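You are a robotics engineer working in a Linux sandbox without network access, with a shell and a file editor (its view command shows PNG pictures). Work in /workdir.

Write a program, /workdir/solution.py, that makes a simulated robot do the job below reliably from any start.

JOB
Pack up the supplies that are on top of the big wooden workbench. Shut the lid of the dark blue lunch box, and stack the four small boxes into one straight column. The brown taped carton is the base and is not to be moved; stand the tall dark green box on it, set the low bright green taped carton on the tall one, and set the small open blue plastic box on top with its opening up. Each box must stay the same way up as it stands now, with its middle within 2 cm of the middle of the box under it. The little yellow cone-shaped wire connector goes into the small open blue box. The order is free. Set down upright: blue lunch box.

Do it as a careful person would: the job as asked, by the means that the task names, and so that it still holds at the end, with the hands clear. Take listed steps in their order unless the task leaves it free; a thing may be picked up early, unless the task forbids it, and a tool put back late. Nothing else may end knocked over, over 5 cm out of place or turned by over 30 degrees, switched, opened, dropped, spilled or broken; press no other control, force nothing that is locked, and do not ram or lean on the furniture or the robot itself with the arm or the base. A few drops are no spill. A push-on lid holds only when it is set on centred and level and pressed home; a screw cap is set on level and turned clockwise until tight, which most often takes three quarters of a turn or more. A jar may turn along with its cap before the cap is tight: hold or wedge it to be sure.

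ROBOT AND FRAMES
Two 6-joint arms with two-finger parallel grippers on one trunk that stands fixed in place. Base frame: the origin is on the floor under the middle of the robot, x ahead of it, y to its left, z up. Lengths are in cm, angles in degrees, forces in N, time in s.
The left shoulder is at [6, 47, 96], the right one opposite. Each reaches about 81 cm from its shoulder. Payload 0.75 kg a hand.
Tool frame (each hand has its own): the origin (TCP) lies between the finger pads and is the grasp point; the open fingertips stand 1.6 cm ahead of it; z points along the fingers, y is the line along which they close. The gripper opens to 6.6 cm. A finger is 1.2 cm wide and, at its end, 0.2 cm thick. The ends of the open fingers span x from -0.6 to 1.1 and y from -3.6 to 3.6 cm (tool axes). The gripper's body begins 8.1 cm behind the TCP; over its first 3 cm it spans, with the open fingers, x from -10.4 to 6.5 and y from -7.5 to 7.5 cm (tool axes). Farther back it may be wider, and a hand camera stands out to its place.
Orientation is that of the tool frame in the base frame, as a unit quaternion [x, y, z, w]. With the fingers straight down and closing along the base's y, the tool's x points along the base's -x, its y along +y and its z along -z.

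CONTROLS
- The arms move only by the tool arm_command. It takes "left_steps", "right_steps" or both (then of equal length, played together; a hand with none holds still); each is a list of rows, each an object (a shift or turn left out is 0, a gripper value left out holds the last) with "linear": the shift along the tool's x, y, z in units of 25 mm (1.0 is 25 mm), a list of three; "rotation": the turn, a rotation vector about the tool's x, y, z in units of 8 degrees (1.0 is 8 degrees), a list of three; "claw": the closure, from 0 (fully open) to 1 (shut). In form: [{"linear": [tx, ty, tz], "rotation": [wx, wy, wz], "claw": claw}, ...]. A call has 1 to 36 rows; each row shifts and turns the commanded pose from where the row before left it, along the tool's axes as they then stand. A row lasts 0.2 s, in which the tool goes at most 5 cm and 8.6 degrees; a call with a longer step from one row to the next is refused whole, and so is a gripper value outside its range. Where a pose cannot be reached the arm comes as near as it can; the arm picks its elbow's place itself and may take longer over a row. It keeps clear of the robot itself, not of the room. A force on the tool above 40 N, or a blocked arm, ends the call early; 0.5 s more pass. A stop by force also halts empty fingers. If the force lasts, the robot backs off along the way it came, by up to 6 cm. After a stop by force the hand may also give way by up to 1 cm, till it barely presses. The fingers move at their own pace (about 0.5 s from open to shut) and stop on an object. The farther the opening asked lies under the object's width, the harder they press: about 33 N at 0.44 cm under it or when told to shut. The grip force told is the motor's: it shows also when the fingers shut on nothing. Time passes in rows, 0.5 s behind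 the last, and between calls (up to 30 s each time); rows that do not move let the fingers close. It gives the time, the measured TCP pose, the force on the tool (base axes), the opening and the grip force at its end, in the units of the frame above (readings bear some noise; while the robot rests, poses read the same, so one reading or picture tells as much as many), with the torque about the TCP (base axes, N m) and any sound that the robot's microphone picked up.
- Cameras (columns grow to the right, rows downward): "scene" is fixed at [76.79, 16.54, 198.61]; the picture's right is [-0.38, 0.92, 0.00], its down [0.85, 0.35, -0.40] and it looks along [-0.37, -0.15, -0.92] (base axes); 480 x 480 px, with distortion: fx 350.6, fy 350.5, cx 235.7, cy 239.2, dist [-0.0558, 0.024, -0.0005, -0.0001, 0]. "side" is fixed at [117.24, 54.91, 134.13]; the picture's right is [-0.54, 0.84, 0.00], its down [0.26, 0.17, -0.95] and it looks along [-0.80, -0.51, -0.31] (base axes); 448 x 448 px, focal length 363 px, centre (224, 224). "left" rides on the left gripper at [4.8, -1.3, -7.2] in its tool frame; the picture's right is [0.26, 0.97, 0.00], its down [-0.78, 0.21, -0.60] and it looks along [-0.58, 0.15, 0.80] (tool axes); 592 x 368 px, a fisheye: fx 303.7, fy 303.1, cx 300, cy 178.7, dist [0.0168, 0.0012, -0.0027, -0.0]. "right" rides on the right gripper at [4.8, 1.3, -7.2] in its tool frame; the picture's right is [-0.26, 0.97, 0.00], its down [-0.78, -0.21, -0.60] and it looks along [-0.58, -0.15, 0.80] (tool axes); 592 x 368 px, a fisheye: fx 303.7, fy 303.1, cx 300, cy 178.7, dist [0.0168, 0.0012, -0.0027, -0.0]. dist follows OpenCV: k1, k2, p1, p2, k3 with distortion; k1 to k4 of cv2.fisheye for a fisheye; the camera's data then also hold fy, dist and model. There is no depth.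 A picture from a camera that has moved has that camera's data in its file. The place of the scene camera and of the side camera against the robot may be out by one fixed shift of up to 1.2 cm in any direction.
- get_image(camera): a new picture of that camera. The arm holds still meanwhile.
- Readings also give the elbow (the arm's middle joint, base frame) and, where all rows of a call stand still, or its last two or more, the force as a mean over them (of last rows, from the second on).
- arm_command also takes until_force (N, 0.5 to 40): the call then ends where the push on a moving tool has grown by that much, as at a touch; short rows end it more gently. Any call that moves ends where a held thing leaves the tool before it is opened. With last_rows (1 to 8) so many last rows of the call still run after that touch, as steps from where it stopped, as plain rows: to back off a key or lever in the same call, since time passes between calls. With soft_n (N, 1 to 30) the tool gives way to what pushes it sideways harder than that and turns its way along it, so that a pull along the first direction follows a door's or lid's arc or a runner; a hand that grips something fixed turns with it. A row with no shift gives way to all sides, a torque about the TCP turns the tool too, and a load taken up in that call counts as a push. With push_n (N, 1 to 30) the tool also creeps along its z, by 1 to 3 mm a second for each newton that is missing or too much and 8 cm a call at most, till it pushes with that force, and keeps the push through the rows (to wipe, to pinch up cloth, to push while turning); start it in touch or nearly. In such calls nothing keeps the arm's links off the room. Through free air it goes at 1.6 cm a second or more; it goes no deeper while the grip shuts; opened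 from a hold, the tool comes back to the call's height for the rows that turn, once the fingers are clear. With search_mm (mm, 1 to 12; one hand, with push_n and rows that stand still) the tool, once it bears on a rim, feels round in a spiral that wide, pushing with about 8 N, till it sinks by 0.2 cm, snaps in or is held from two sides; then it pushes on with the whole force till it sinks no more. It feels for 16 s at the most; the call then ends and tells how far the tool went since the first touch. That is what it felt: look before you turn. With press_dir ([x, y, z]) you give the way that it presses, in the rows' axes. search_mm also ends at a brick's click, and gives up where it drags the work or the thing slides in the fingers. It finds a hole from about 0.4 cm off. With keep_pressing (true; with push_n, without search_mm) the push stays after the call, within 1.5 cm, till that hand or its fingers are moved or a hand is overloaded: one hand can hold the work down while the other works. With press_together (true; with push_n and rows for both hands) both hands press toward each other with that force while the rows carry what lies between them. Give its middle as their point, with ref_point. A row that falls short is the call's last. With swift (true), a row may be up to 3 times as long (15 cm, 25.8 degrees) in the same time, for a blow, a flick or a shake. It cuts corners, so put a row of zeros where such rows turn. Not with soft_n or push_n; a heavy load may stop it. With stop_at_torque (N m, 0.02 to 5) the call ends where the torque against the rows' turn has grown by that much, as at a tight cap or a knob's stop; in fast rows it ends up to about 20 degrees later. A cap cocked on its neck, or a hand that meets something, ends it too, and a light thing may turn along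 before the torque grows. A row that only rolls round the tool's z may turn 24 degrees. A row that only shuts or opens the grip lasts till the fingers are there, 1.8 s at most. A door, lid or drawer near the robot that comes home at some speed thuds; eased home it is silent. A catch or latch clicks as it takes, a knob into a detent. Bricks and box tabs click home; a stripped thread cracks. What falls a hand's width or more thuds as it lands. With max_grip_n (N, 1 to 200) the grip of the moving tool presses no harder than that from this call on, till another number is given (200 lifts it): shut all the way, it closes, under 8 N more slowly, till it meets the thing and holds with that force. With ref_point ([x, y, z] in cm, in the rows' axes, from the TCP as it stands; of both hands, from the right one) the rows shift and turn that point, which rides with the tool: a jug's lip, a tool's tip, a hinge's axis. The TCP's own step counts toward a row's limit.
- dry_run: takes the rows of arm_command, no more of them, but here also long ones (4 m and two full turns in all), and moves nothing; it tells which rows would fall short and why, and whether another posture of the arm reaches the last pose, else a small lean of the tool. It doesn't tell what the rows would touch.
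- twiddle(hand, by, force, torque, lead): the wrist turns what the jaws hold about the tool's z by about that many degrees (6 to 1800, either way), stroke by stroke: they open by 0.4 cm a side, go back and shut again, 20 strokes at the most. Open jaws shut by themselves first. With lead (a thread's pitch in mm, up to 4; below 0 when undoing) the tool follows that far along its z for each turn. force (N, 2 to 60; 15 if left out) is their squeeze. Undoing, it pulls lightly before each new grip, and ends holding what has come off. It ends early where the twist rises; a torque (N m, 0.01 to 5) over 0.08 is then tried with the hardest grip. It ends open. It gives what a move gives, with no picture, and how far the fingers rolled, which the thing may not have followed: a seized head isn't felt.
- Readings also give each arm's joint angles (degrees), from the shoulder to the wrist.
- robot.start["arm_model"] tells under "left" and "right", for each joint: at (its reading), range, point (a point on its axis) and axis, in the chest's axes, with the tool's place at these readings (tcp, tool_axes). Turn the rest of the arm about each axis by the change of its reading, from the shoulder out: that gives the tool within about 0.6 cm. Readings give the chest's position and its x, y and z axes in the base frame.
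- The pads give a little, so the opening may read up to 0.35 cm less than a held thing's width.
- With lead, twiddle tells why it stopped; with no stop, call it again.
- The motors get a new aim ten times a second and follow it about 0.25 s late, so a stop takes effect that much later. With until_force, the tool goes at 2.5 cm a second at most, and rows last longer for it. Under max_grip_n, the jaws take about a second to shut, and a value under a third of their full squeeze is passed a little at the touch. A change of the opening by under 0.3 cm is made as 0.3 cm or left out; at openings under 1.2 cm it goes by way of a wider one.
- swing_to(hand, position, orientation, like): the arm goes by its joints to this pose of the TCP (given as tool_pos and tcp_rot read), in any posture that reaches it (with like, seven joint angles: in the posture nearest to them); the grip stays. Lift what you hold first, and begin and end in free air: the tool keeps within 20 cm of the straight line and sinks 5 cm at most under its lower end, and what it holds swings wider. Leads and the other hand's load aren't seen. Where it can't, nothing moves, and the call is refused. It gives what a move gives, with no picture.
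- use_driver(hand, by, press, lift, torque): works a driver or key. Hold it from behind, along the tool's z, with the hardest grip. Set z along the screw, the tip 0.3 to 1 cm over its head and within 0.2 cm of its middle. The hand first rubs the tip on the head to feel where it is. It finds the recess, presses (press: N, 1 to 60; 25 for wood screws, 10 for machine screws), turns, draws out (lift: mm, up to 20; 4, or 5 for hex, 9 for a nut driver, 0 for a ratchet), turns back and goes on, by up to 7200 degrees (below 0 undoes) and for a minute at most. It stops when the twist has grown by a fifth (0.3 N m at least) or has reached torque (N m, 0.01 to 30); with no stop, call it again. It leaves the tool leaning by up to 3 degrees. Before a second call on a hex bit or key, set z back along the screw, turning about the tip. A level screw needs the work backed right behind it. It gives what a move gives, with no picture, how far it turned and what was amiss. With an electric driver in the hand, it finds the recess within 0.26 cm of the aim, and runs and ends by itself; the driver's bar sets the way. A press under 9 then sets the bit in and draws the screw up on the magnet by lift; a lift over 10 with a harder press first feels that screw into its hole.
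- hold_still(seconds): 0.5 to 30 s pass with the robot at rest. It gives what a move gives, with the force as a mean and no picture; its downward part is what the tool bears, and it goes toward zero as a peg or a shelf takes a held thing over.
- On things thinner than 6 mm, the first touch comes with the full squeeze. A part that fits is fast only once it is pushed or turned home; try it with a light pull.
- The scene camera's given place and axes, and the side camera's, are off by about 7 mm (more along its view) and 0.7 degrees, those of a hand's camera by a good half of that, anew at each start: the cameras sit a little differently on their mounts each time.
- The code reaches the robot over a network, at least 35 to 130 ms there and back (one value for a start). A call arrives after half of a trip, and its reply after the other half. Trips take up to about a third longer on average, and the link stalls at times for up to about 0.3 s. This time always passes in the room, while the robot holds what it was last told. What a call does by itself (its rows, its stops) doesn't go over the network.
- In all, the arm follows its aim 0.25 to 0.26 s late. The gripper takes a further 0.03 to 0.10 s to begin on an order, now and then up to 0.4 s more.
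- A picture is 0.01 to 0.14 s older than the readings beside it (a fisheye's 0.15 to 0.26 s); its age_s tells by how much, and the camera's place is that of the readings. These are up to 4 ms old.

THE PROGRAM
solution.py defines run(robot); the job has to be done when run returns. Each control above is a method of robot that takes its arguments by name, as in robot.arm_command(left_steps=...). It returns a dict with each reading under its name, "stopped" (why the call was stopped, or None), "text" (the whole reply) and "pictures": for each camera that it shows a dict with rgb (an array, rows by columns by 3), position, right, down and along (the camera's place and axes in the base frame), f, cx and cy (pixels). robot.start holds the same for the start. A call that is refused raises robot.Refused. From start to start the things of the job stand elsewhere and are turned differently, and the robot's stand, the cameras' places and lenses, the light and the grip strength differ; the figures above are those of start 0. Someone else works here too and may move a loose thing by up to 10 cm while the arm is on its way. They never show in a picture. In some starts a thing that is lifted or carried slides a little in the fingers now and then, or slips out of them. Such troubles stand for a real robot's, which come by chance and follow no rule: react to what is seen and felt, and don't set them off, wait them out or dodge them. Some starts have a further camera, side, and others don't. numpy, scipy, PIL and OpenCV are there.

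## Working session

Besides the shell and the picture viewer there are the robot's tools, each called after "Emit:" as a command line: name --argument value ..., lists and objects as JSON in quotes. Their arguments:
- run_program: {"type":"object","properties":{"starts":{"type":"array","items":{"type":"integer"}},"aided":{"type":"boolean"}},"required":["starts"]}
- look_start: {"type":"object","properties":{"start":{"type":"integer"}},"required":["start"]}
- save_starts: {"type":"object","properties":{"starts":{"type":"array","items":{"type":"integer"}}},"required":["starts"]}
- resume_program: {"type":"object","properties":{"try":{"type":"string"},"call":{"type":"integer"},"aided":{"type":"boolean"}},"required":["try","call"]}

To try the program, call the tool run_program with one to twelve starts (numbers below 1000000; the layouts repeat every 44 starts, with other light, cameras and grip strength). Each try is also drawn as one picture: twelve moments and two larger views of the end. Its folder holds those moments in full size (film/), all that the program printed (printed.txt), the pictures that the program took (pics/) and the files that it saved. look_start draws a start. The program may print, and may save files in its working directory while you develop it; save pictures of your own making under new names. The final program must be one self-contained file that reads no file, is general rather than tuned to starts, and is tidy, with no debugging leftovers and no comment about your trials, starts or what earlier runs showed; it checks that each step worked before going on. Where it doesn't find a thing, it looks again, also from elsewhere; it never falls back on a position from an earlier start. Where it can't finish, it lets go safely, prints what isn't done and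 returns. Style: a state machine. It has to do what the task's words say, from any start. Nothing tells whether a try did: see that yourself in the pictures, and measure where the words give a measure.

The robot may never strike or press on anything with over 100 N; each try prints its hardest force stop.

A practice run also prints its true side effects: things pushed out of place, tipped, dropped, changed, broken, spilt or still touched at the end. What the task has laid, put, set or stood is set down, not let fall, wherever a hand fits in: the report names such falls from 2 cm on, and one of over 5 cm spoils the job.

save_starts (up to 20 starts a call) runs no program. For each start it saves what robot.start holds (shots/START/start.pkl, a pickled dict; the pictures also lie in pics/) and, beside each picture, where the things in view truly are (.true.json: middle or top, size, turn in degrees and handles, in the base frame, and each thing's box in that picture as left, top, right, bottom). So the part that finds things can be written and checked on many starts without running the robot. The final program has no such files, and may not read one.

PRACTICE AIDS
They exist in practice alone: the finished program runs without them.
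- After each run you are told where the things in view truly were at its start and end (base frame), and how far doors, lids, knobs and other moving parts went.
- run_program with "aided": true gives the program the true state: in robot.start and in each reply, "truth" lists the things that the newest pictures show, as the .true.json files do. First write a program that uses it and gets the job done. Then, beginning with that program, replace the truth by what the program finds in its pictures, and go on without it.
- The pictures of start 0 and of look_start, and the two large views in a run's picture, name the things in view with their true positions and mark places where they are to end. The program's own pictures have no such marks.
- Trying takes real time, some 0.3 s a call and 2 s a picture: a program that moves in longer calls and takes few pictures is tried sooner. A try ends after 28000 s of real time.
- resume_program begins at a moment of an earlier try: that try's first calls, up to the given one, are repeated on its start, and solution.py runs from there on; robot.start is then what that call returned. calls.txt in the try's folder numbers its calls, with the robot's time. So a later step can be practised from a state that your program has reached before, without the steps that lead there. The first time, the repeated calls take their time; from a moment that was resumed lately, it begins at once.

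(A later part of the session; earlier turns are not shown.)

View /workdir/dev/m1.png

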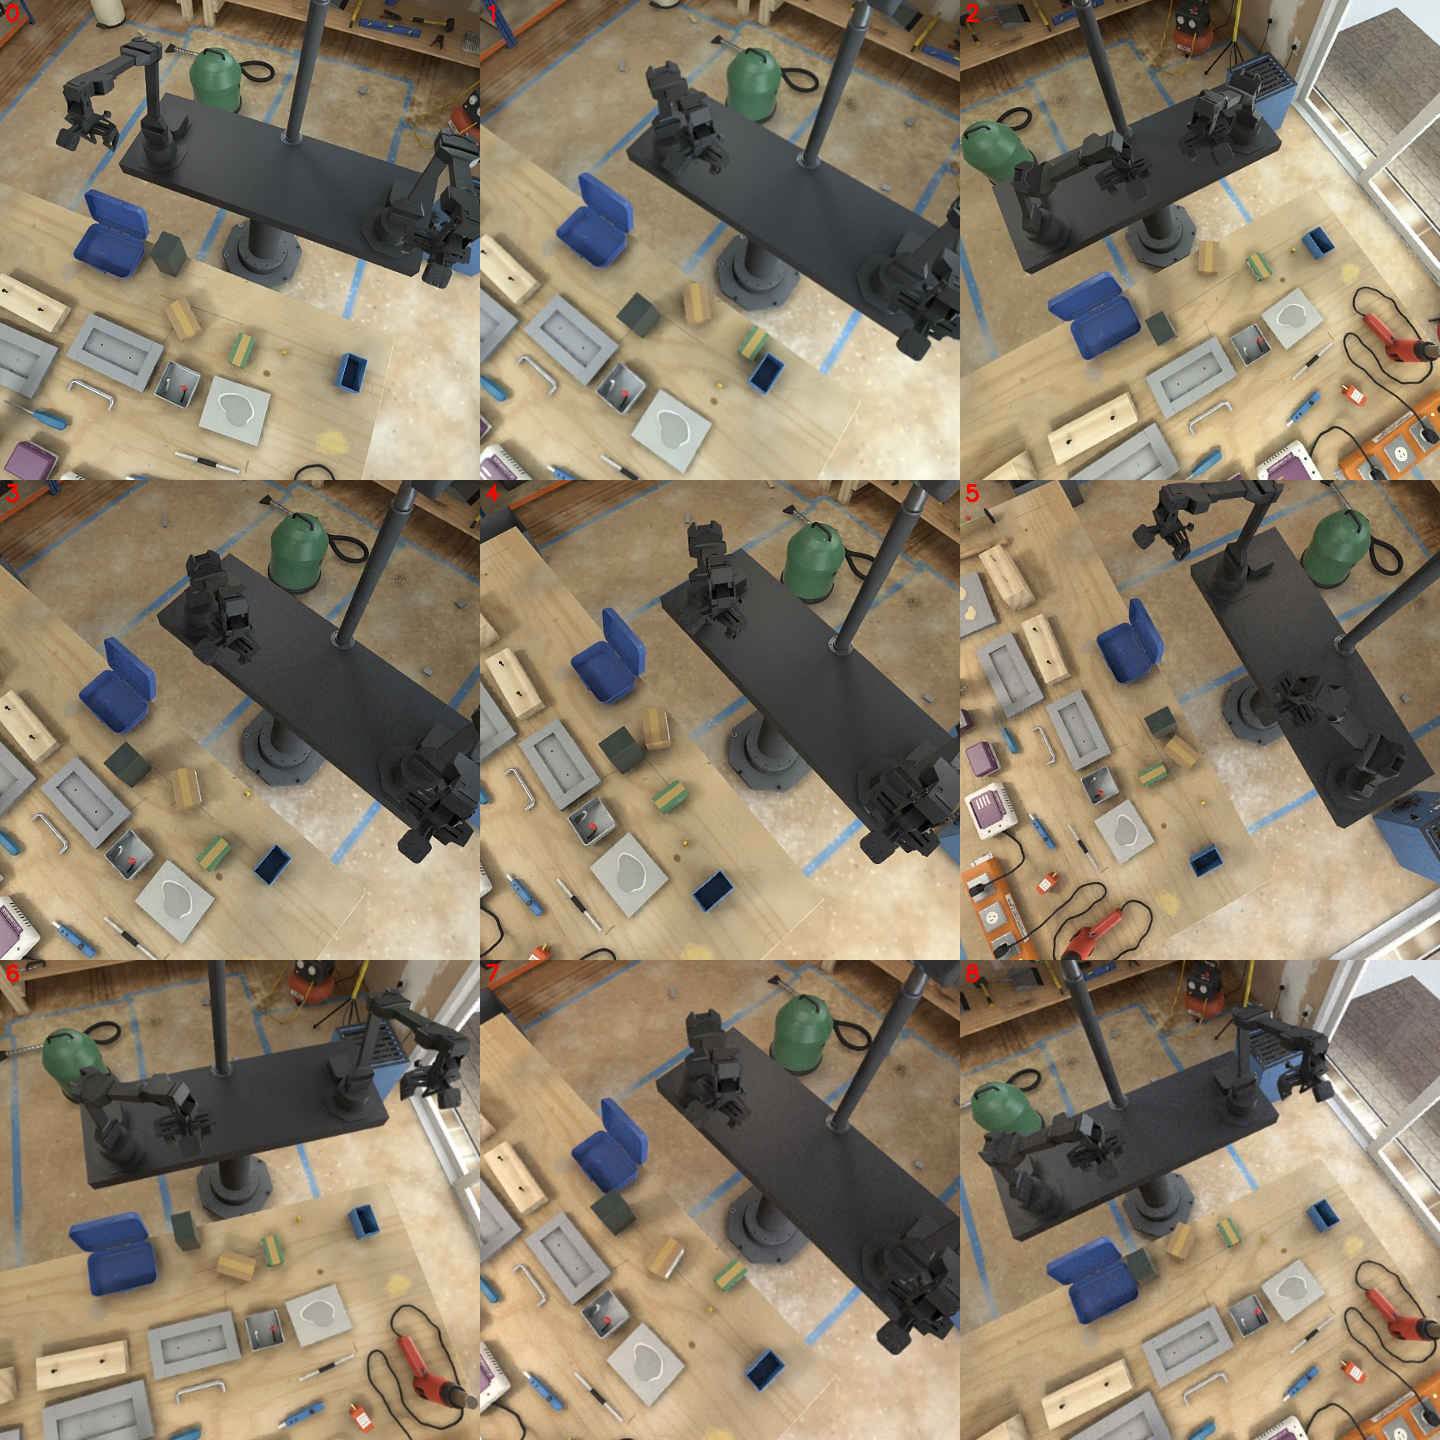

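View /workdir/dev/m3.png

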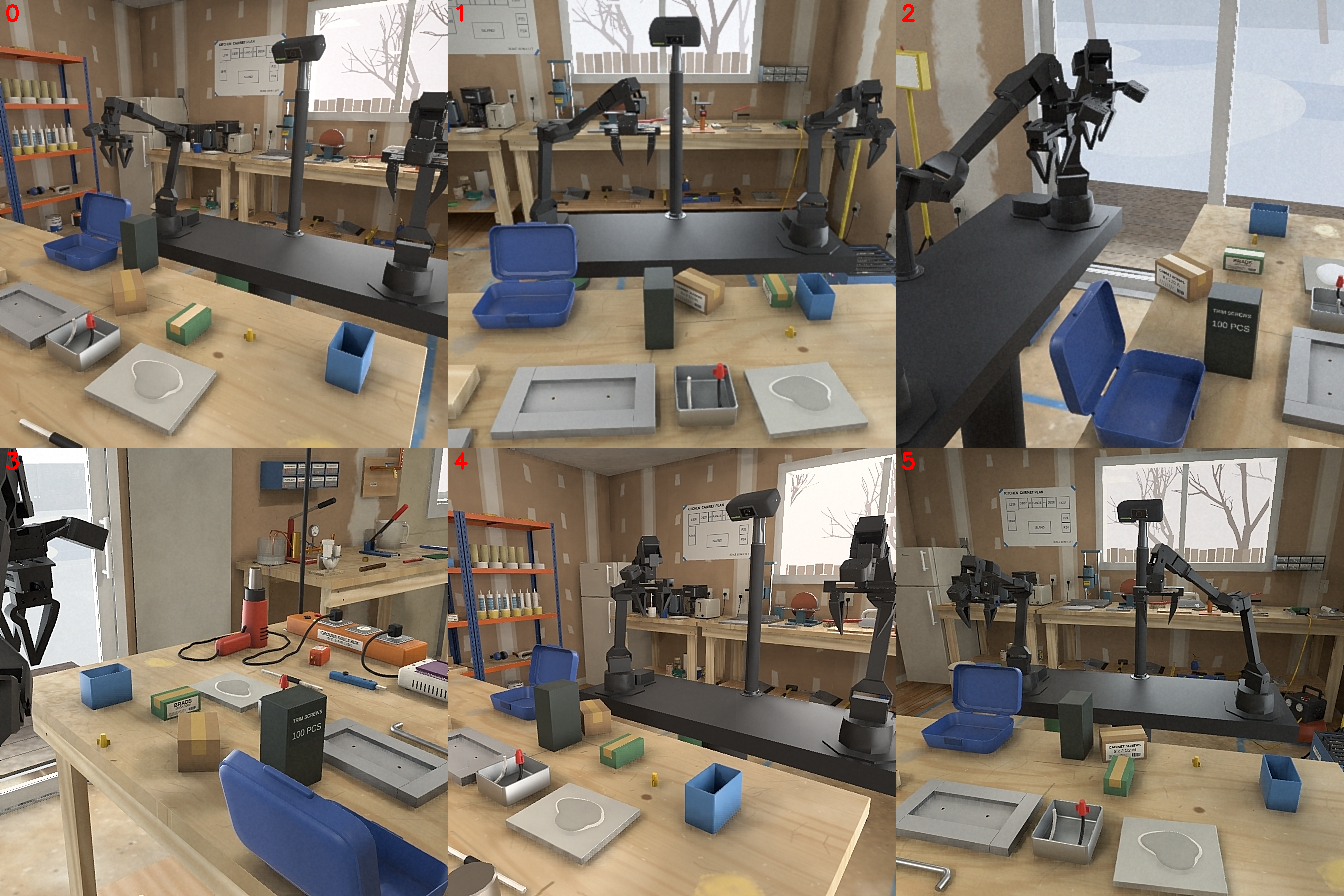

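```bash
cd /workdir; cat > dev/zoom.py <<'E'
import sys,pickle,json,numpy as np,cv2
out=sys.argv[1]; cam=sys.argv[2]; names=sys.argv[3].split(','); ss=list(map(int,sys.argv[4:]))
rows=[]
for n in names:
    ims=[]
    for s in ss:
        im=pickle.load(open(f'shots/{s}/start.pkl','rb'))['pictures'][cam]['rgb']
        t=[t for t in json.load(open(f'shots/{s}/pics/000_{cam}.true.json'))['things'] if t['name']==n]
        if not t: ims.append(np.zeros((240,240,3),np.uint8)); continue
        l,tp,r,b=t[0]['box']; h=int(max(r-l,b-tp)*0.7+3)
        c=cv2.getRectSubPix(im,(2*h,2*h),((l+r)/2,(tp+b)/2))
        ims.append(cv2.resize(c,(240,240),interpolation=cv2.INTER_CUBIC))
    rows.append(np.hstack(ims))
cv2.imwrite(out,np.vstack(rows)[...,::-1])
E
python3 dev/zoom.py dev/z1.png side "lunch box lid,screw box,box of cabinet screws,box of brads,wall box,wire connector" 0 1 2 3 6 7
python3 - <<'E'
import json,numpy as np
for s in range(44):
    th={t['name']:t for c in ['scene','side'] for t in json.load(open(f'/workdir/shots/{s}/pics/000_{c}.true.json'))['things']}
    o=[]
    for n in ['box of cabinet screws','screw box','box of brads','wall box','wire connector']:
        c=np.array(th[n]['centre'][:2]); o.append('%s L%3.0f R%3.0f'%(n[-5:],np.linalg.norm(c-[6,47]),np.linalg.norm(c-[6,-47])))
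    print(s,*o,sep=' | ')
E
```

```text
0 | crews L 80 R 71 | w box L 78 R 52 | brads L 69 R 85 | l box L 55 R106 | ector L 60 R 91
1 | crews L 64 R 66 | w box L 80 R 70 | brads L 51 R 82 | l box L 52 R 91 | ector L 65 R 90
2 | crews L 63 R 66 | w box L 91 R 63 | brads L 63 R 84 | l box L 59 R105 | ector L 59 R 96
3 | crews L 71 R 69 | w box L 87 R 66 | brads L 67 R 87 | l box L 54 R 93 | ector L 54 R 72
4 | crews L 75 R 58 | w box L 81 R 69 | brads L 67 R 77 | l box L 62 R102 | ector L 65 R 90
5 | crews L 65 R 75 | w box L 73 R 68 | brads L 73 R 85 | l box L 61 R108 | ector L 57 R 90
6 | crews L 83 R 65 | w box L 85 R 47 | brads L 72 R 70 | l box L 55 R 93 | ector L 58 R 73
7 | crews L 72 R 70 | w box L 88 R 62 | brads L 53 R 75 | l box L 54 R102 | ector L 61 R 84
8 | crews L 68 R 62 | w box L 81 R 55 | brads L 60 R 77 | l box L 60 R109 | ector L 61 R 89
9 | crews L 73 R 74 | w box L 72 R 60 | brads L 55 R 75 | l box L 62 R103 | ector L 60 R 85
10 | crews L 72 R 75 | w box L 86 R 64 | brads L 63 R 87 | l box L 63 R112 | ector L 52 R 98
11 | crews L 64 R 77 | w box L 75 R 62 | brads L 63 R 91 | l box L 52 R113 | ector L 52 R 87
12 | crews L 72 R 73 | w box L 89 R 73 | brads L 57 R 79 | l box L 59 R103 | ector L 57 R 88
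13 | crews L 68 R 73 | w box L 73 R 65 | brads L 62 R 81 | l box L 56 R 96 | ector L 44 R 87
14 | crews L 75 R 72 | w box L 65 R 62 | brads L 55 R 73 | l box L 51 R 95 | ector L 60 R 91
15 | crews L 79 R 67 | w box L 88 R 61 | brads L 65 R 73 | l box L 44 R 91 | ector L 68 R 86
16 | crews L 80 R 73 | w box L 88 R 54 | brads L 70 R 75 | l box L 51 R 97 | ector L 65 R 91
17 | crews L 82 R 69 | w box L 75 R 57 | brads L 58 R 84 | l box L 55 R 99 | ector L 60 R 79
18 | crews L 66 R 75 | w box L 62 R 65 | brads L 60 R 90 | l box L 47 R 84 | ector L 45 R 89
19 | crews L 81 R 71 | w box L 95 R 55 | brads L 60 R 69 | l box L 62 R 92 | ector L 63 R 82
20 | crews L 65 R 69 | w box L 78 R 67 | brads L 65 R 83 | l box L 55 R101 | ector L 60 R 95
21 | crews L 80 R 67 | w box L 92 R 65 | brads L 67 R 67 | l box L 53 R 83 | ector L 66 R 84
22 | crews L 77 R 72 | w box L 89 R 71 | brads L 59 R 76 | l box L 58 R105 | ector L 63 R 93
23 | crews L 81 R 72 | w box L 88 R 55 | brads L 63 R 71 | l box L 65 R 83 | ector L 46 R 84
24 | crews L 60 R 68 | w box L 68 R 60 | brads L 56 R 79 | l box L 45 R100 | ector L 52 R 97
25 | crews L 62 R 72 | w box L 79 R 69 | brads L 54 R 83 | l box L 44 R110 | ector L 61 R 90
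26 | crews L 73 R 73 | w box L 84 R 68 | brads L 64 R 80 | l box L 55 R 91 | ector L 56 R 81
27 | crews L 66 R 63 | w box L 74 R 55 | brads L 58 R 80 | l box L 47 R100 | ector L 63 R 76
28 | crews L 66 R 65 | w box L 78 R 54 | brads L 63 R 77 | l box L 50 R 96 | ector L 49 R 81
29 | crews L 59 R 78 | w box L 73 R 70 | brads L 57 R 89 | l box L 45 R102 | ector L 56 R101
30 | crews L 71 R 77 | w box L 79 R 68 | brads L 57 R 93 | l box L 44 R105 | ector L 43 R 95
31 | crews L 74 R 67 | w box L 85 R 54 | brads L 66 R 82 | l box L 52 R101 | ector L 60 R 87
32 | crews L 75 R 63 | w box L 92 R 63 | brads L 50 R 80 | l box L 54 R 95 | ector L 56 R 76
33 | crews L 73 R 69 | w box L 88 R 63 | brads L 61 R 85 | l box L 51 R 95 | ector L 65 R 82
34 | crews L 73 R 80 | w box L 74 R 62 | brads L 58 R 86 | l box L 54 R100 | ector L 52 R 79
35 | crews L 77 R 69 | w box L 91 R 67 | brads L 61 R 66 | l box L 62 R 98 | ector L 66 R 73
36 | crews L 69 R 70 | w box L 80 R 67 | brads L 66 R 79 | l box L 56 R101 | ector L 53 R 94
37 | crews L 81 R 72 | w box L 90 R 66 | brads L 64 R 75 | l box L 63 R105 | ector L 60 R 90
38 | crews L 65 R 78 | w box L 70 R 69 | brads L 56 R 89 | l box L 60 R100 | ector L 44 R101
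39 | crews L 73 R 63 | w box L 92 R 65 | brads L 71 R 82 | l box L 47 R 88 | ector L 61 R 63
40 | crews L 87 R 69 | w box L 96 R 67 | brads L 67 R 81 | l box L 53 R 90 | ector L 54 R 79
41 | crews L 60 R 81 | w box L 85 R 73 | brads L 68 R 89 | l box L 54 R 95 | ector L 66 R101
42 | crews L 68 R 85 | w box L 73 R 67 | brads L 53 R 78 | l box L 48 R 94 | ector L 63 R100
43 | crews L 68 R 61 | w box L 77 R 71 | brads L 62 R 81 | l box L 53 R 96 | ector L 52 R102
```

View /workdir/dev/z1.png

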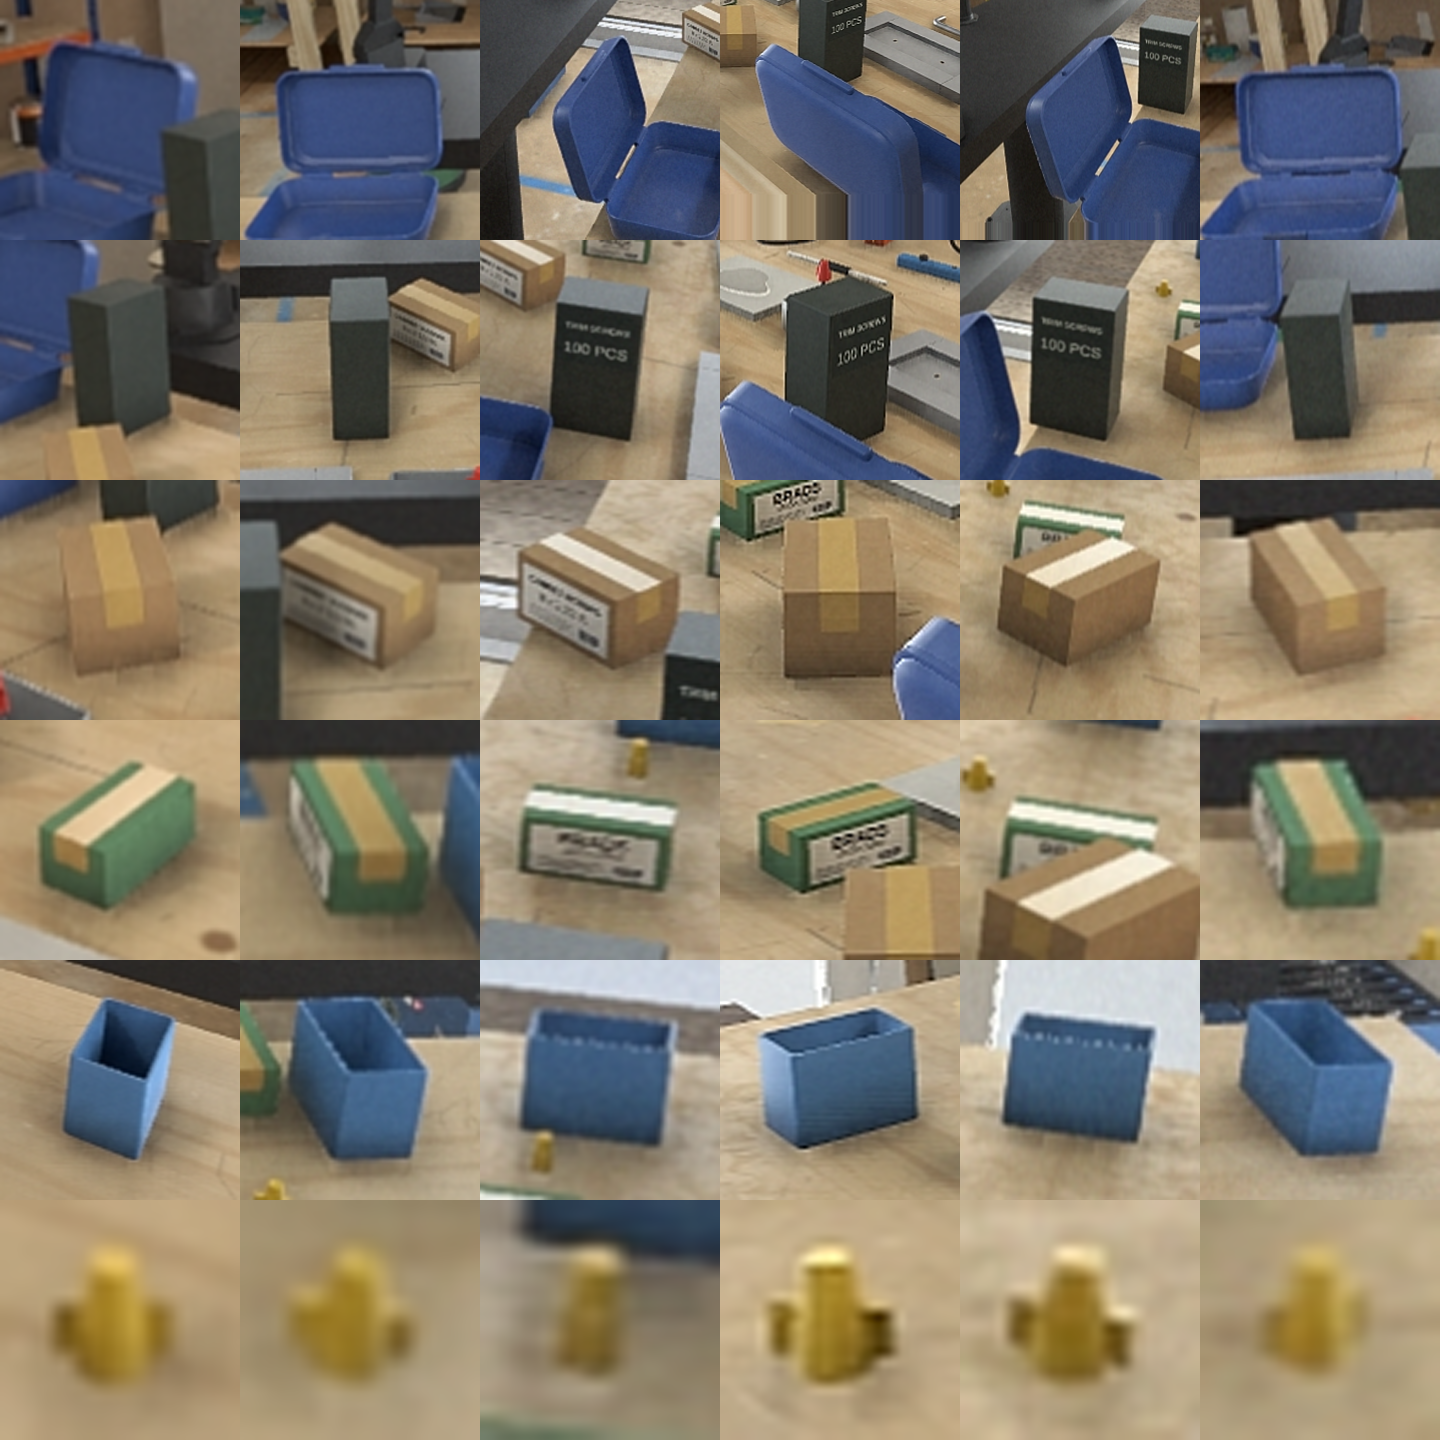

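```bash
cd /workdir; cat > dev/kin.py <<'E'
import numpy as np, pickle, time, os
from scipy.spatial.transform import Rotation as Rot
def rz(a):
    a=np.radians(a);c,s=np.cos(a),np.sin(a);return np.array([[c,-s,0],[s,c,0],[0,0,1.]])
def ry(a):
    a=np.radians(a);c,s=np.cos(a),np.sin(a);return np.array([[c,0,s],[0,1.,0],[-s,0,c]])
def rx(a):
    a=np.radians(a);c,s=np.cos(a),np.sin(a);return np.array([[1.,0,0],[0,c,-s],[0,s,c]])
L1,L2,L3,BEND=30.594,30.0,20.0,11.31
SH={'left':np.array([6,47,96.]),'right':np.array([6,-47,96.])}
SG={'left':np.array([-1,1,1,-1,1,-1.]),'right':np.ones(6)}
def fk(h,q7):
    q=np.delete(np.array(q7,float),2)*SG[h]
    A=rz(q[0]); E=SH[h]+A@ry(q[1]+BEND)[:,2]*L1; F=A@ry(q[1]+q[2]); W=E+F[:,2]*L2
    R=F@rz(q[3])@ry(q[4])@rz(q[5]); return W+R[:,2]*L3,R
def ik(h,p,R,flip=False):
    w=np.array(p)-R[:,2]*L3-SH[h]; d=np.linalg.norm(w)
    if d>L1+L2-1e-3: return None
    q1=np.degrees(np.arctan2(w[1],w[0])); el=np.degrees(np.arctan2(np.hypot(w[0],w[1]),w[2]))
    a=np.degrees(np.arccos((L1**2+d*d-L2**2)/(2*L1*d))); b=np.degrees(np.arccos((L2**2+d*d-L1**2)/(2*L2*d)))
    q2=el-a-BEND; q3=el+b-q2
    M=(rz(q1)@ry(q2+q3)).T@R
    s=-1 if flip else 1
    q5=s*np.degrees(np.arccos(np.clip(M[2,2],-1,1))); q4=np.degrees(np.arctan2(s*M[1,2],s*M[0,2])); q6=np.degrees(np.arctan2(s*M[2,1],-s*M[2,0]))
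    return np.insert(np.array([q1,q2,q3,q4,q5,q6])*SG[h],2,0)
def orient(yaw,pitch,roll=0):
    return rz(yaw)@ry(90+pitch)@rz(roll)
def pose(r,h):
    return np.array(r[h+'_tool_pos']),Rot.from_quat(r[h+'_tcp_rot']).as_matrix()
def rows_to(p0,R0,p1,R1,step=2.5,ang=6,claw=None,n=None):
    rv=Rot.from_matrix(R0.T@R1).as_rotvec()
    n=n or max(1,int(np.ceil(max(np.linalg.norm(p1-p0)/step,np.degrees(np.linalg.norm(rv))/ang))))
    out=[]
    for i in range(n):
        R=R0@Rot.from_rotvec(rv*i/n).as_matrix()
        row={'linear':(R.T@(p1-p0)/n/2.5).tolist(),'rotation':(np.degrees(rv)/n/8).tolist()}
        if claw is not None: row['claw']=claw
        out.append(row)
    return out
class Rec:
    def __init__(s,robot): s.r=robot; s.log=[('start',{},robot.start)]; s.last=robot.start
    def __getattr__(s,n):
        def f(**k):
            try: o=getattr(s.r,n)(**k)
            except s.r.Refused as e:
                print('REFUSED',n,e); return None
            s.log.append((n,k,o))
            if 'left_tool_pos' in o: s.last=o
            return o
        return f
    def save(s): pickle.dump(s.log,open('log.pkl','wb'))
def show(r,h,tag=''):
    p,R=pose(r,h)
    print(tag,'t',r['time_s'],p,'q',r[h+'_joint angles'],'F',r[h+'_ft_force'],'w',r[h+'_gripper_width'],r[h+'_finger_force'],r['stopped'],list(r.get('pictures',{})))
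E
cat > dev/e1.py <<'E'
def run(robot):
    print(os.getcwd(),os.listdir('.'), os.path.exists('/workdir/dev'))
    b=Rec(robot); h='left'
    print([a for a in dir(robot) if a[0]!='_'])
    def sw(h,p,R):
        q=ik(h,p,R); print('target',p,None if q is None else q.round(1))
        t=time.time()
        r=b.swing_to(hand=h,position=list(map(float,p)),orientation=Rot.from_matrix(R).as_quat().tolist(),like=q.tolist())
        if r: show(r,h,'swing %.1f'%(time.time()-t))
        return r
    r=sw(h,[45,35,115],orient(0,50))
    print(r['text'])
    r=b.get_image(camera='left'); print(r['text'], r.keys())
    for i in range(3):
        t=time.time();r=b.arm_command(left_steps=[{}]); show(r,h,'zero %.1f'%(time.time()-t))
    print(r['text'])
    for i in range(3):
        r=b.arm_command(left_steps=[{'linear':[0,0.08,0]}]); show(r,h,'y2mm')
    for i in range(3):
        r=b.arm_command(left_steps=[{'linear':[0,-0.4,0]}]); show(r,h,'y-10mm')
    for i in range(3):
        r=b.arm_command(left_steps=[{'linear':[0.4,0,0]}]); show(r,h,'x10mm')
    for i in range(3):
        r=b.arm_command(left_steps=[{'linear':[-0.4,0,0]}]); show(r,h,'x-10mm')
    r=b.hold_still(seconds=2); show(r,h,'hold')
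    print(b.dry_run(left_steps=[{'linear':[0,0,20]}])['text'])
    for p,R in [([50,43.8,103],orient(0,40)),([55,43.8,104],orient(0,70)),([55,43.8,108],orient(0,20)),([55,13,103],orient(0,35)),([58,15,104],orient(-30,35)),([56,27,104],orient(-20,55)),([58,3,122],orient(-40,10)),([45,35,115],orient(0,50))]:
        if sw(h,p,R):
            b.get_image(camera=h); b.get_image(camera='side')
    b.arm_command(left_steps=[{'claw':1.0}]); b.get_image(camera=h); b.get_image(camera='side')
    b.arm_command(left_steps=[{'claw':0.5}]); b.get_image(camera=h)
    h='right'
    for p,R in [([30,-30,120],orient(0,70)),([38,-18.6,112],orient(0,35)),([41,-18.6,108],orient(0,15)),([41,-18.6,116],orient(0,35)),([55,-14,116],orient(30,25)),([55,-14,124],orient(35,10))]:
        if sw(h,p,R):
            b.get_image(camera=h); b.get_image(camera='side')
    b.get_image(camera='scene')
    b.save()
E
cat dev/kin.py dev/e1.py > solution.py; python3 -c "
from solution import *
print(fk('left',[-0.12, -19.29, 0.0, 90.84, 0.08, 108.94, -0.21]))
for h,p,R in [('left',[55,13,103],orient(0,35)),('left',[58,15,104],orient(-30,35)),('left',[58,3,122],orient(-40,10)),('right',[41,-18.6,108],orient(0,15)),('right',[55,-14,124],orient(35,10)),('left',[55,43.8,108],orient(0,20))]:
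    q=ik(h,p,R);print(q, fk(h,q)[0], abs(fk(h,q)[1]-R).max())
"
```

```text
(array([ 30.03967621,  47.02393524, 115.79280361]), array([[-0.99996143,  0.00201255, -0.00854952],
       [ 0.00202406,  0.99999706, -0.00133858],
       [ 0.0085468 , -0.00135583, -0.99996256]]))
[ 46.18935215  24.28517553   0.          78.04427194 -53.38448259
  47.43093694  73.18869152] [ 55.  13. 103.] 4.1073650635925505e-16
[32.19682511 19.10838117  0.         84.21076239 -4.85634195 21.77153509
  5.77188618] [ 58.  15. 104.] 2.220446049250313e-16
[40.33250004 26.88339915  0.         52.69193194 -0.93823281 20.42734641
  0.93698075] [ 58.   3. 122.] 4.718447854656915e-16
[ 61.09406087  -1.18807751   0.         116.74336292 -87.82698024
  57.80008067 111.04113494] [ 41.  -18.6 108. ] 1.3012236389592174e-16
[33.43851385  6.74083145  0.         78.6998416   6.09409546 14.64218405
 -6.16881198] [ 55. -14. 124.] 8.604228440844963e-16
[   6.04728479   -6.20529265    0.          119.01935291 -115.42863338
    6.29313908  117.6382817 ] [ 55.   43.8 108. ] 2.0433969236348026e-16
```

Emit:
run_program --starts '[0]' --aided true

```text
start 0: the program ran to its end; ended at 44 s after 67 calls; force stops 0; side effects: none; picture: runs/004_start0/film.png
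truly, at the start (base frame, cm): lunch box lid middle [42.8, -39.0, 101.0], turned to 105.0 degrees (shut 0.0, open 105.0); screw box middle [49.0, -18.6, 97.5], turned 0.0 degrees; box of cabinet screws middle [64.9, -6.8, 93.0], turned -127.0 degrees; box of brads middle [66.4, 12.7, 92.0], turned 0.0 degrees; wall box middle [60.7, 43.8, 93.5], turned 0.0 degrees; wire connector middle [62.1, 24.6, 91.2], turned 125.0 degrees; lunch box middle [54.0, -39.0, 92.1], turned 90.0 degrees
truly, at the end (base frame, cm): lunch box lid middle [42.8, -39.0, 101.0], turned to 105.0 degrees (shut 0.0, open 105.0); screw box middle [49.0, -18.6, 97.5], turned 0.0 degrees; box of cabinet screws middle [64.9, -6.8, 93.0], turned -127.0 degrees; box of brads middle [66.4, 12.7, 92.0], turned 0.0 degrees; wall box middle [60.7, 43.8, 93.5], turned 0.0 degrees; wire connector middle [62.1, 24.6, 91.2], turned 125.0 degrees; wire connector middle [82.0, 2.1, 97.3], turned -90.0 degrees; lunch box middle [54.0, -39.0, 92.1], turned 90.0 degrees; drilled drawer front middle [81.0, -22.0, 90.9], turned -90.0 degrees; junction box middle [82.0, -0.5, 93.1], turned -90.0 degrees
truly, parts that move: lunch box lid turns from 0 (shut) to 105 (open) degrees: 105 at the start, 105 to 105 on the way, 105 at the end
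14.3, 20.5, 17.5] F [0.7, -2.1, 8.0] w 6.61 0.0 None []
target [55, 43.8, 104] [ 4.3 12.4  0.  79.9 -1.6 67.7  4.7]
swing 2.6 t 19.6 [ 54.72  43.68 103.29] q [4.6, 12.6, 0.0, 80.9, -1.8, 67.4, 5.1] F [-18.9, 0.6, -8.3] w 6.61 0.1 None []
target [55, 43.8, 108] [   6.    -6.2    0.   119.  -115.4    6.3  117.6]
swing 4.4 t 22.7 [ 55.47  43.69 106.37] q [6.2, -4.0, 0.0, 118.6, -111.5, 6.5, 113.7] F [16.8, -2.7, -3.5] w 6.61 0.0 None []
target [55, 13, 103] [ 46.2  24.3   0.   78.  -53.4  47.4  73.2]
swing 3.1 t 24.8 [ 54.9   13.23 102.13] q [46.0, 24.6, 0.0, 78.9, -53.4, 47.2, 73.3] F [-14.0, 16.2, -4.1] w 6.61 0.1 None []
target [58, 15, 104] [32.2 19.1  0.  84.2 -4.9 21.8  5.8]
swing 2.6 t 26.7 [ 58.09  14.72 101.04] q [32.4, 22.0, 0.0, 83.9, -5.4, 22.4, 6.1] F [19.3, -14.1, 0.8] w 6.61 0.0 None []
target [56, 27, 104] [22.3 13.   0.  83.7 -1.8 48.3  3. ]
swing 2.0 t 28.2 [ 56.17  26.84 101.29] q [22.4, 15.6, 0.0, 84.2, -1.8, 47.8, 3.1] F [9.2, -5.4, -4.1] w 6.61 0.1 None []
target [58, 3, 122] [40.3 26.9  0.  52.7 -0.9 20.4  0.9]
swing 2.2 t 29.7 [ 58.12   3.06 120.64] q [40.3, 27.2, 0.0, 53.7, -1.6, 21.0, 1.5] F [-20.2, 16.0, -9.4] w 6.61 0.0 None []
target [45, 35, 115] [ 24.7 -13.2   0.   96.  -17.8  61.1  28.2]
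swing 2.1 t 31.5 [ 45.55  34.47 113.82] q [25.0, -11.2, 0.0, 95.8, -17.9, 60.9, 28.2] F [14.6, -6.9, 6.5] w 6.61 0.1 None []
target [30, -30, 120] [ 44.7 -17.3   0.   82.9 -14.1  99.6  40.6]
swing 2.5 t 35.7 [ 29.82 -30.2  119.56] q [44.5, -17.3, 0.0, 83.6, -13.8, 99.9, 40.5] F [-7.0, -7.3, -10.8] w 6.61 0.1 None []
target [38, -18.6, 112] [ 61.2  -6.5   0.  102.3 -53.5  63.2  77.5]
swing 2.4 t 37.4 [ 37.97 -18.78 111.92] q [61.0, -6.5, 0.0, 102.2, -52.8, 63.5, 77.4] F [1.3, -0.1, 6.1] w 6.61 0.1 None []
target [41, -18.6, 108] [ 61.1  -1.2   0.  116.7 -87.8  57.8 111. ]
swing 2.1 t 39.0 [ 41.   -18.72 107.92] q [61.1, -1.0, 0.0, 116.4, -87.0, 58.1, 110.5] F [0.2, 1.6, 5.8] w 6.61 0.0 None []
target [41, -18.6, 116] [ 56.8  -3.8   0.   91.7 -49.3  64.7  67.6]
swing 2.0 t 40.7 [ 41.2  -18.05 113.95] q [57.0, -1.8, 0.0, 92.6, -49.6, 64.4, 68.0] F [0.9, 0.5, -8.7] w 6.61 0.0 None []
target [55, -14, 116] [ 35.7   9.8   0.   80.4 -12.1  25.4  13.4]
swing 2.4 t 42.4 [ 54.74 -13.98 114.91] q [35.9, 10.1, 0.0, 81.1, -12.3, 26.2, 13.4] F [-12.7, -8.6, -6.4] w 6.61 0.0 None []
target [55, -14, 124] [33.4  6.7  0.  78.7  6.1 14.6 -6.2]
swing 1.8 t 43.6 [ 55.77 -13.29 120.51] q [33.7, 9.3, 0.0, 79.3, 4.8, 15.4, -4.9] F [1.8, 2.7, -5.9] w 6.61 0.0 None []
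```

```bash
cd /workdir; ls runs/004_start0 runs/004_start0/pics | head -40; head -c 6500 runs/004_start0/printed.txt
```

```text
runs/004_start0:
calls.txt
film
film.png
log.pkl
pics
printed.txt
solution.py

runs/004_start0/pics:
000_left.json
000_left.png
000_right.json
000_right.png
000_scene.json
000_scene.png
000_side.json
000_side.png
002_left.json
002_left.png
024_left.json
024_left.png
025_side.json
025_side.png
027_left.json
027_left.png
028_side.json
028_side.png
030_left.json
030_left.png
032_side.json
032_side.png
034_left.json
034_left.png
035_side.json
035_side.png
037_left.json
037_left.png
038_side.json
038_side.png
/workdir/runs/004_start0 ['.link', 'solution.py', 'printed.txt', 'pics'] True
['Refused', 'start']
target [45, 35, 115] [ 24.7 -13.2   0.   96.  -17.8  61.1  28.2]
swing 2.3 t 1.7 [ 44.87  35.13 115.04] q [24.5, -13.1, 0.0, 95.7, -17.6, 61.7, 28.0] F [2.2, 1.0, 8.1] w 6.61 0.1 None []
time_s: 1.7
left_tool_pos: [44.87, 35.13, 115.04]
left_tcp_rot: [0.0, 0.941, 0.001, 0.339]
left_ft_force: [2.2, 1.0, 8.1]
left_moment: [0.05, 0.33, 0.04]
left_gripper_width: 6.61
left_finger_force: 0.1
left_joint angles: [24.5, -13.1, 0.0, 95.7, -17.6, 61.7, 28.0]
left_elbow: [5.1, 47.39, 126.6]
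right_tool_pos: [30.06, -47.0, 115.83]
right_tcp_rot: [-0.003, 1.0, -0.002, -0.003]
right_ft_force: [-0.2, -1.3, -0.4]
right_moment: [0.09, -0.01, 0.05]
right_gripper_width: 6.61
right_finger_force: 0.0
right_joint angles: [0.3, -19.3, 0.0, 90.8, -0.3, 108.9, -0.1]
right_elbow: [1.68, -47.01, 126.3]
chest position: [0.02, 0.0, 96.01]
chest axes: [[1.0, 0.0, 0.0], [0.0, 1.0, 0.0], [0.0, 0.0, 1.0]]
taken dict_keys(['stopped', 'text', 'taken', 'truth', 'pictures'])
zero 1.0 t 2.6 [ 44.96  35.12 114.99] q [24.5, -13.0, 0.0, 95.8, -17.7, 61.5, 28.0] F [0.8, 0.3, 6.9] w 6.61 0.0 None []
zero 1.0 t 3.3 [ 44.95  35.11 114.96] q [24.6, -13.0, 0.0, 95.8, -17.7, 61.5, 28.0] F [0.5, 0.7, 6.1] w 6.61 0.2 None []
zero 1.1 t 4.1 [ 44.93  35.09 114.95] q [24.6, -13.0, 0.0, 95.8, -17.8, 61.5, 28.0] F [0.0, 0.8, 5.7] w 6.61 0.1 None []
time_s: 4.1
left_tool_pos: [44.93, 35.09, 114.95]
left_tcp_rot: [0.0, 0.941, 0.002, 0.339]
left_ft_force: [0.0, 0.8, 5.7]
left_mean force: [0.19, 0.56, 6.38]
left_moment: [0.05, 0.34, 0.05]
left_gripper_width: 6.61
left_finger_force: 0.1
left_joint angles: [24.6, -13.0, 0.0, 95.8, -17.8, 61.5, 28.0]
left_elbow: [5.1, 47.39, 126.6]
right_tool_pos: [30.06, -46.99, 115.83]
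right_tcp_rot: [-0.003, 1.0, -0.002, -0.003]
right_ft_force: [-0.7, -1.4, -0.5]
right_mean force: [-0.63, -1.3, -0.45]
right_moment: [0.07, 0.01, 0.04]
right_gripper_width: 6.61
right_finger_force: 0.1
right_joint angles: [0.3, -19.3, 0.0, 90.8, -0.3, 108.9, -0.1]
right_elbow: [1.68, -47.01, 126.3]
left joints allow a turn about the tool's z of: [200.0, -140.0]
chest position: [0.02, 0.0, 96.01]
chest axes: [[1.0, 0.0, 0.0], [0.0, 1.0, 0.0], [0.0, 0.0, 1.0]]
y2mm t 4.9 [ 44.95  35.13 114.9 ] q [24.5, -13.0, 0.0, 95.9, -17.7, 61.4, 27.9] F [2.3, -3.2, 7.6] w 6.61 0.0 None []
y2mm t 5.7 [ 44.98  35.24 114.8 ] q [24.3, -13.0, 0.0, 96.0, -17.6, 61.4, 27.6] F [3.5, -2.9, 8.1] w 6.61 0.0 None []
y2mm t 6.5 [ 45.03  35.45 114.65] q [23.8, -13.0, 0.0, 96.2, -17.3, 61.2, 27.2] F [4.2, -3.9, 7.8] w 6.61 0.0 None []
y-10mm t 7.2 [ 44.91  34.81 114.54] q [25.1, -12.8, 0.0, 96.2, -18.1, 61.4, 28.6] F [-8.7, 5.6, -6.7] w 6.61 0.1 None []
y-10mm t 8.0 [ 44.85  33.78 114.38] q [26.9, -11.9, 0.0, 95.6, -19.2, 62.0, 30.6] F [-10.8, 7.7, -11.5] w 6.61 0.1 None []
y-10mm t 8.8 [ 44.84  32.76 114.39] q [28.7, -11.0, 0.0, 94.7, -20.3, 62.6, 32.4] F [-11.3, 7.8, -10.8] w 6.61 0.0 None []
x10mm t 9.6 [ 44.56  32.48 113.39] q [29.4, -11.0, 0.0, 96.3, -21.0, 62.0, 33.7] F [10.4, -4.7, 8.4] w 6.61 0.1 None []
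x10mm t 10.3 [ 43.94  32.45 112.49] q [30.2, -11.8, 0.0, 98.7, -21.7, 61.2, 34.9] F [14.3, -7.4, 8.4] w 6.61 0.0 None []
x10mm t 11.1 [ 43.1   32.49 111.88] q [30.9, -13.2, 0.0, 101.3, -22.3, 60.5, 36.2] F [13.7, -7.1, 7.5] w 6.61 0.0 None []
x-10mm t 11.9 [ 43.36  32.57 112.71] q [30.5, -13.3, 0.0, 100.0, -21.9, 60.8, 35.3] F [-7.7, 3.8, -9.3] w 6.61 0.1 None []
x-10mm t 12.7 [ 43.98  32.57 113.78] q [29.8, -12.5, 0.0, 97.4, -21.3, 61.6, 34.1] F [-11.4, 5.9, -9.9] w 6.61 0.0 None []
x-10mm t 13.5 [ 44.73  32.59 114.34] q [29.1, -11.2, 0.0, 95.0, -20.6, 62.4, 32.8] F [-12.3, 6.2, -11.1] w 6.61 0.0 None []
hold t 16.0 [ 44.85  32.62 114.45] q [28.9, -11.0, 0.0, 94.6, -20.5, 62.5, 32.7] F [-10.6, 4.8, -8.5] w 6.61 0.0 None []
left hand would fall short: row 1 (row 1: joint 2 at its end (1 is at the shoulder); short by 1.3 cm and 0.0 degrees; no clear posture reaches the last pose from here; it does with the tool turned by [0.0, -30.0, 0.0] degrees about the base axes)
target [50, 43.8, 103] [  6.4  -9.7   0.  120.7 -14.5  19.8  17.8]
swing 2.4 t 17.7 [ 49.97  43.73 103.02] q [6.5, -9.6, 0.0, 120.3, -14.3, 20.5, 17.5] F [0.7, -2.1, 8.0] w 6.61 0.0 None []
target [55, 43.8, 104] [ 4.3 12.4  0.  79.9 -1.6 67.7  4.7]
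swing 2.6 t 19.6 [ 54.72  43.68 103.29] q [4.6, 12.6, 0.0, 80.9, -1.8, 67.4, 5.1] F [-18.9, 0.6, -8.3] w 6.61 0.1 None []
target [55, 43.8, 108] [   6.    -6.2    0.   119.  -115.4    6.3  117.6]
swing 4.4 t 22.7 [ 55.47  43.69 106.37] q [6.2, -4.0, 0.0, 118.6, -111.5, 6.5, 113.7] F [16.8, -2.7, -3.5] w 6.61 0.0 None []
target [55, 13, 103] [ 46.2  24.3   0.   78.  -53.4  47.4  73.2]
swing 3.1 t 24.8 [ 54.9   13.23 102.13] q [46.0, 24.6, 0.0, 78.9, -53.4, 47.2, 73.3] F [-14.0, 16.2, -4.1] w 6.61 0.1 None []
target [58, 15, 104] [32.2 19.1  0.  84.2 -4.9 21.8  5.8]
swing 2.6 t 26.7 [ 58.09  14.72 101.04] q [32.4, 22.0, 0.0, 83.9, -5.4, 22.4, 6.1] F [19.3, -14.1, 0.8] w 6.61 0.0 None []
target [56, 27, 104] [22.3 13.   0.  83.7 -1.8 48.3  3. ]
swing 2.0 t 28.2 [ 56.17  26.84 101.29] q [22.4, 15.6, 0.0, 84.2, -1.8, 47.8, 3.1] F [9.2, -5.4, -4.1] w 6.61 0.1 None []
target [58, 3, 122] [40.3 26.9  0.  52.7 -0.9 20.4  0.9]
swing 2.2 t 29.7 [ 58.12   3.06 120.64] q [40.3, 27.2, 0.0, 53.7, -1.6, 21.0, 1.5] F [-20.2, 16.0, -9.4] w 6.61 0.0 None []
target [45, 35, 115] [ 24.7 -13.2   0.   96.  -17.8  61.1  28.2]
swing 2.1 t 31.5 [ 45.55  34.47 113.82] q [25.0, -11.2, 0.0, 95.8, -17.9, 60.9, 28.2] F [14.6, -6.9, 6.5] w 6.61 0.1 None []
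target [30, -30, 120] [ 44.7 -17.3   0.   82.9 -14.1  99.6  40.6]
swing 2.5 t 35.7 [ 29.82 -30.2  119.56] q [44.5, -17.3, 0.0, 83.6, -13.8, 99.9, 40.5] F [-7.0, -7.3, -10.8] w 6.61 0.1 None []
target [38, -18.6, 112] [ 61.2  -6.5   0.  102.3 -53.5  63.2  77.5]
swing 2.4 t 37.4 [ 37.97 -18.78 111.92] q [61.0, -6.5, 0.0, 102.2, -52.8, 63.5, 77.4] F [1.3, -0.1, 6.1] w 6.61 0.1 None []
target [41, -18.6, 108] [ 61.1  -1.2   0.  116.7 -87.8  57.8 111. ]
swing 2.1 t 39.0 [ 41.   -18.72 107.92] q [61.1, -1.0, 0.0, 116.4, -87.0, 58.1, 110.5] F [0.2, 1.6, 5.8] w 6.61 0.0 None []
target [41, -18.6, 116] [ 56.8  -3.8   0.   91.7 -49.3  64.7  67.6]
swing 2.0 t 40.7 [ 41.2  -18.05 113.95] q [57.0, -1.8, 0.0, 92.6, -49.6, 64.4, 68.0] F [0.9, 0.5, -8.7] w 6.61 0.0 None []
target [55, -14, 116] [ 35.7   9.8   0.   80.4 -12.1  25.4  13.4]
swing 2.4 t 42.4 [ 54.74 -13.98 114.91] q [35.9, 10.1, 0.0, 81.1, -12.3, 26.2, 13.4] F [-12.7, -8.6,
```

```bash
cd /workdir; cat > dev/pm.py <<'E'
import sys,glob,cv2,numpy as np,os
out=sys.argv[1]; n=int(sys.argv[2]); fs=sys.argv[3:]
ims=[]
for f in fs:
    im=cv2.imread(f); cv2.putText(im,os.path.basename(f)[:-4],(5,18),0,0.55,(0,0,255),2); ims.append(im)
H=max(i.shape[0] for i in ims);W=max(i.shape[1] for i in ims)
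ims=[cv2.copyMakeBorder(i,0,H-i.shape[0],0,W-i.shape[1],0) for i in ims]
while len(ims)%n: ims.append(ims[0]*0)
cv2.imwrite(out,np.vstack([np.hstack(ims[i:i+n]) for i in range(0,len(ims),n)]))
E
python3 dev/pm.py dev/a.png 3 $(ls runs/004_start0/pics/*left.png | tail -n +2) ; python3 dev/pm.py dev/b.png 3 $(ls runs/004_start0/pics/*right.png | tail -n +2); python3 dev/pm.py dev/c.png 4 $(ls runs/004_start0/pics/*side.png | tail -n +2 | head -12)
```

```text
(no output)
```

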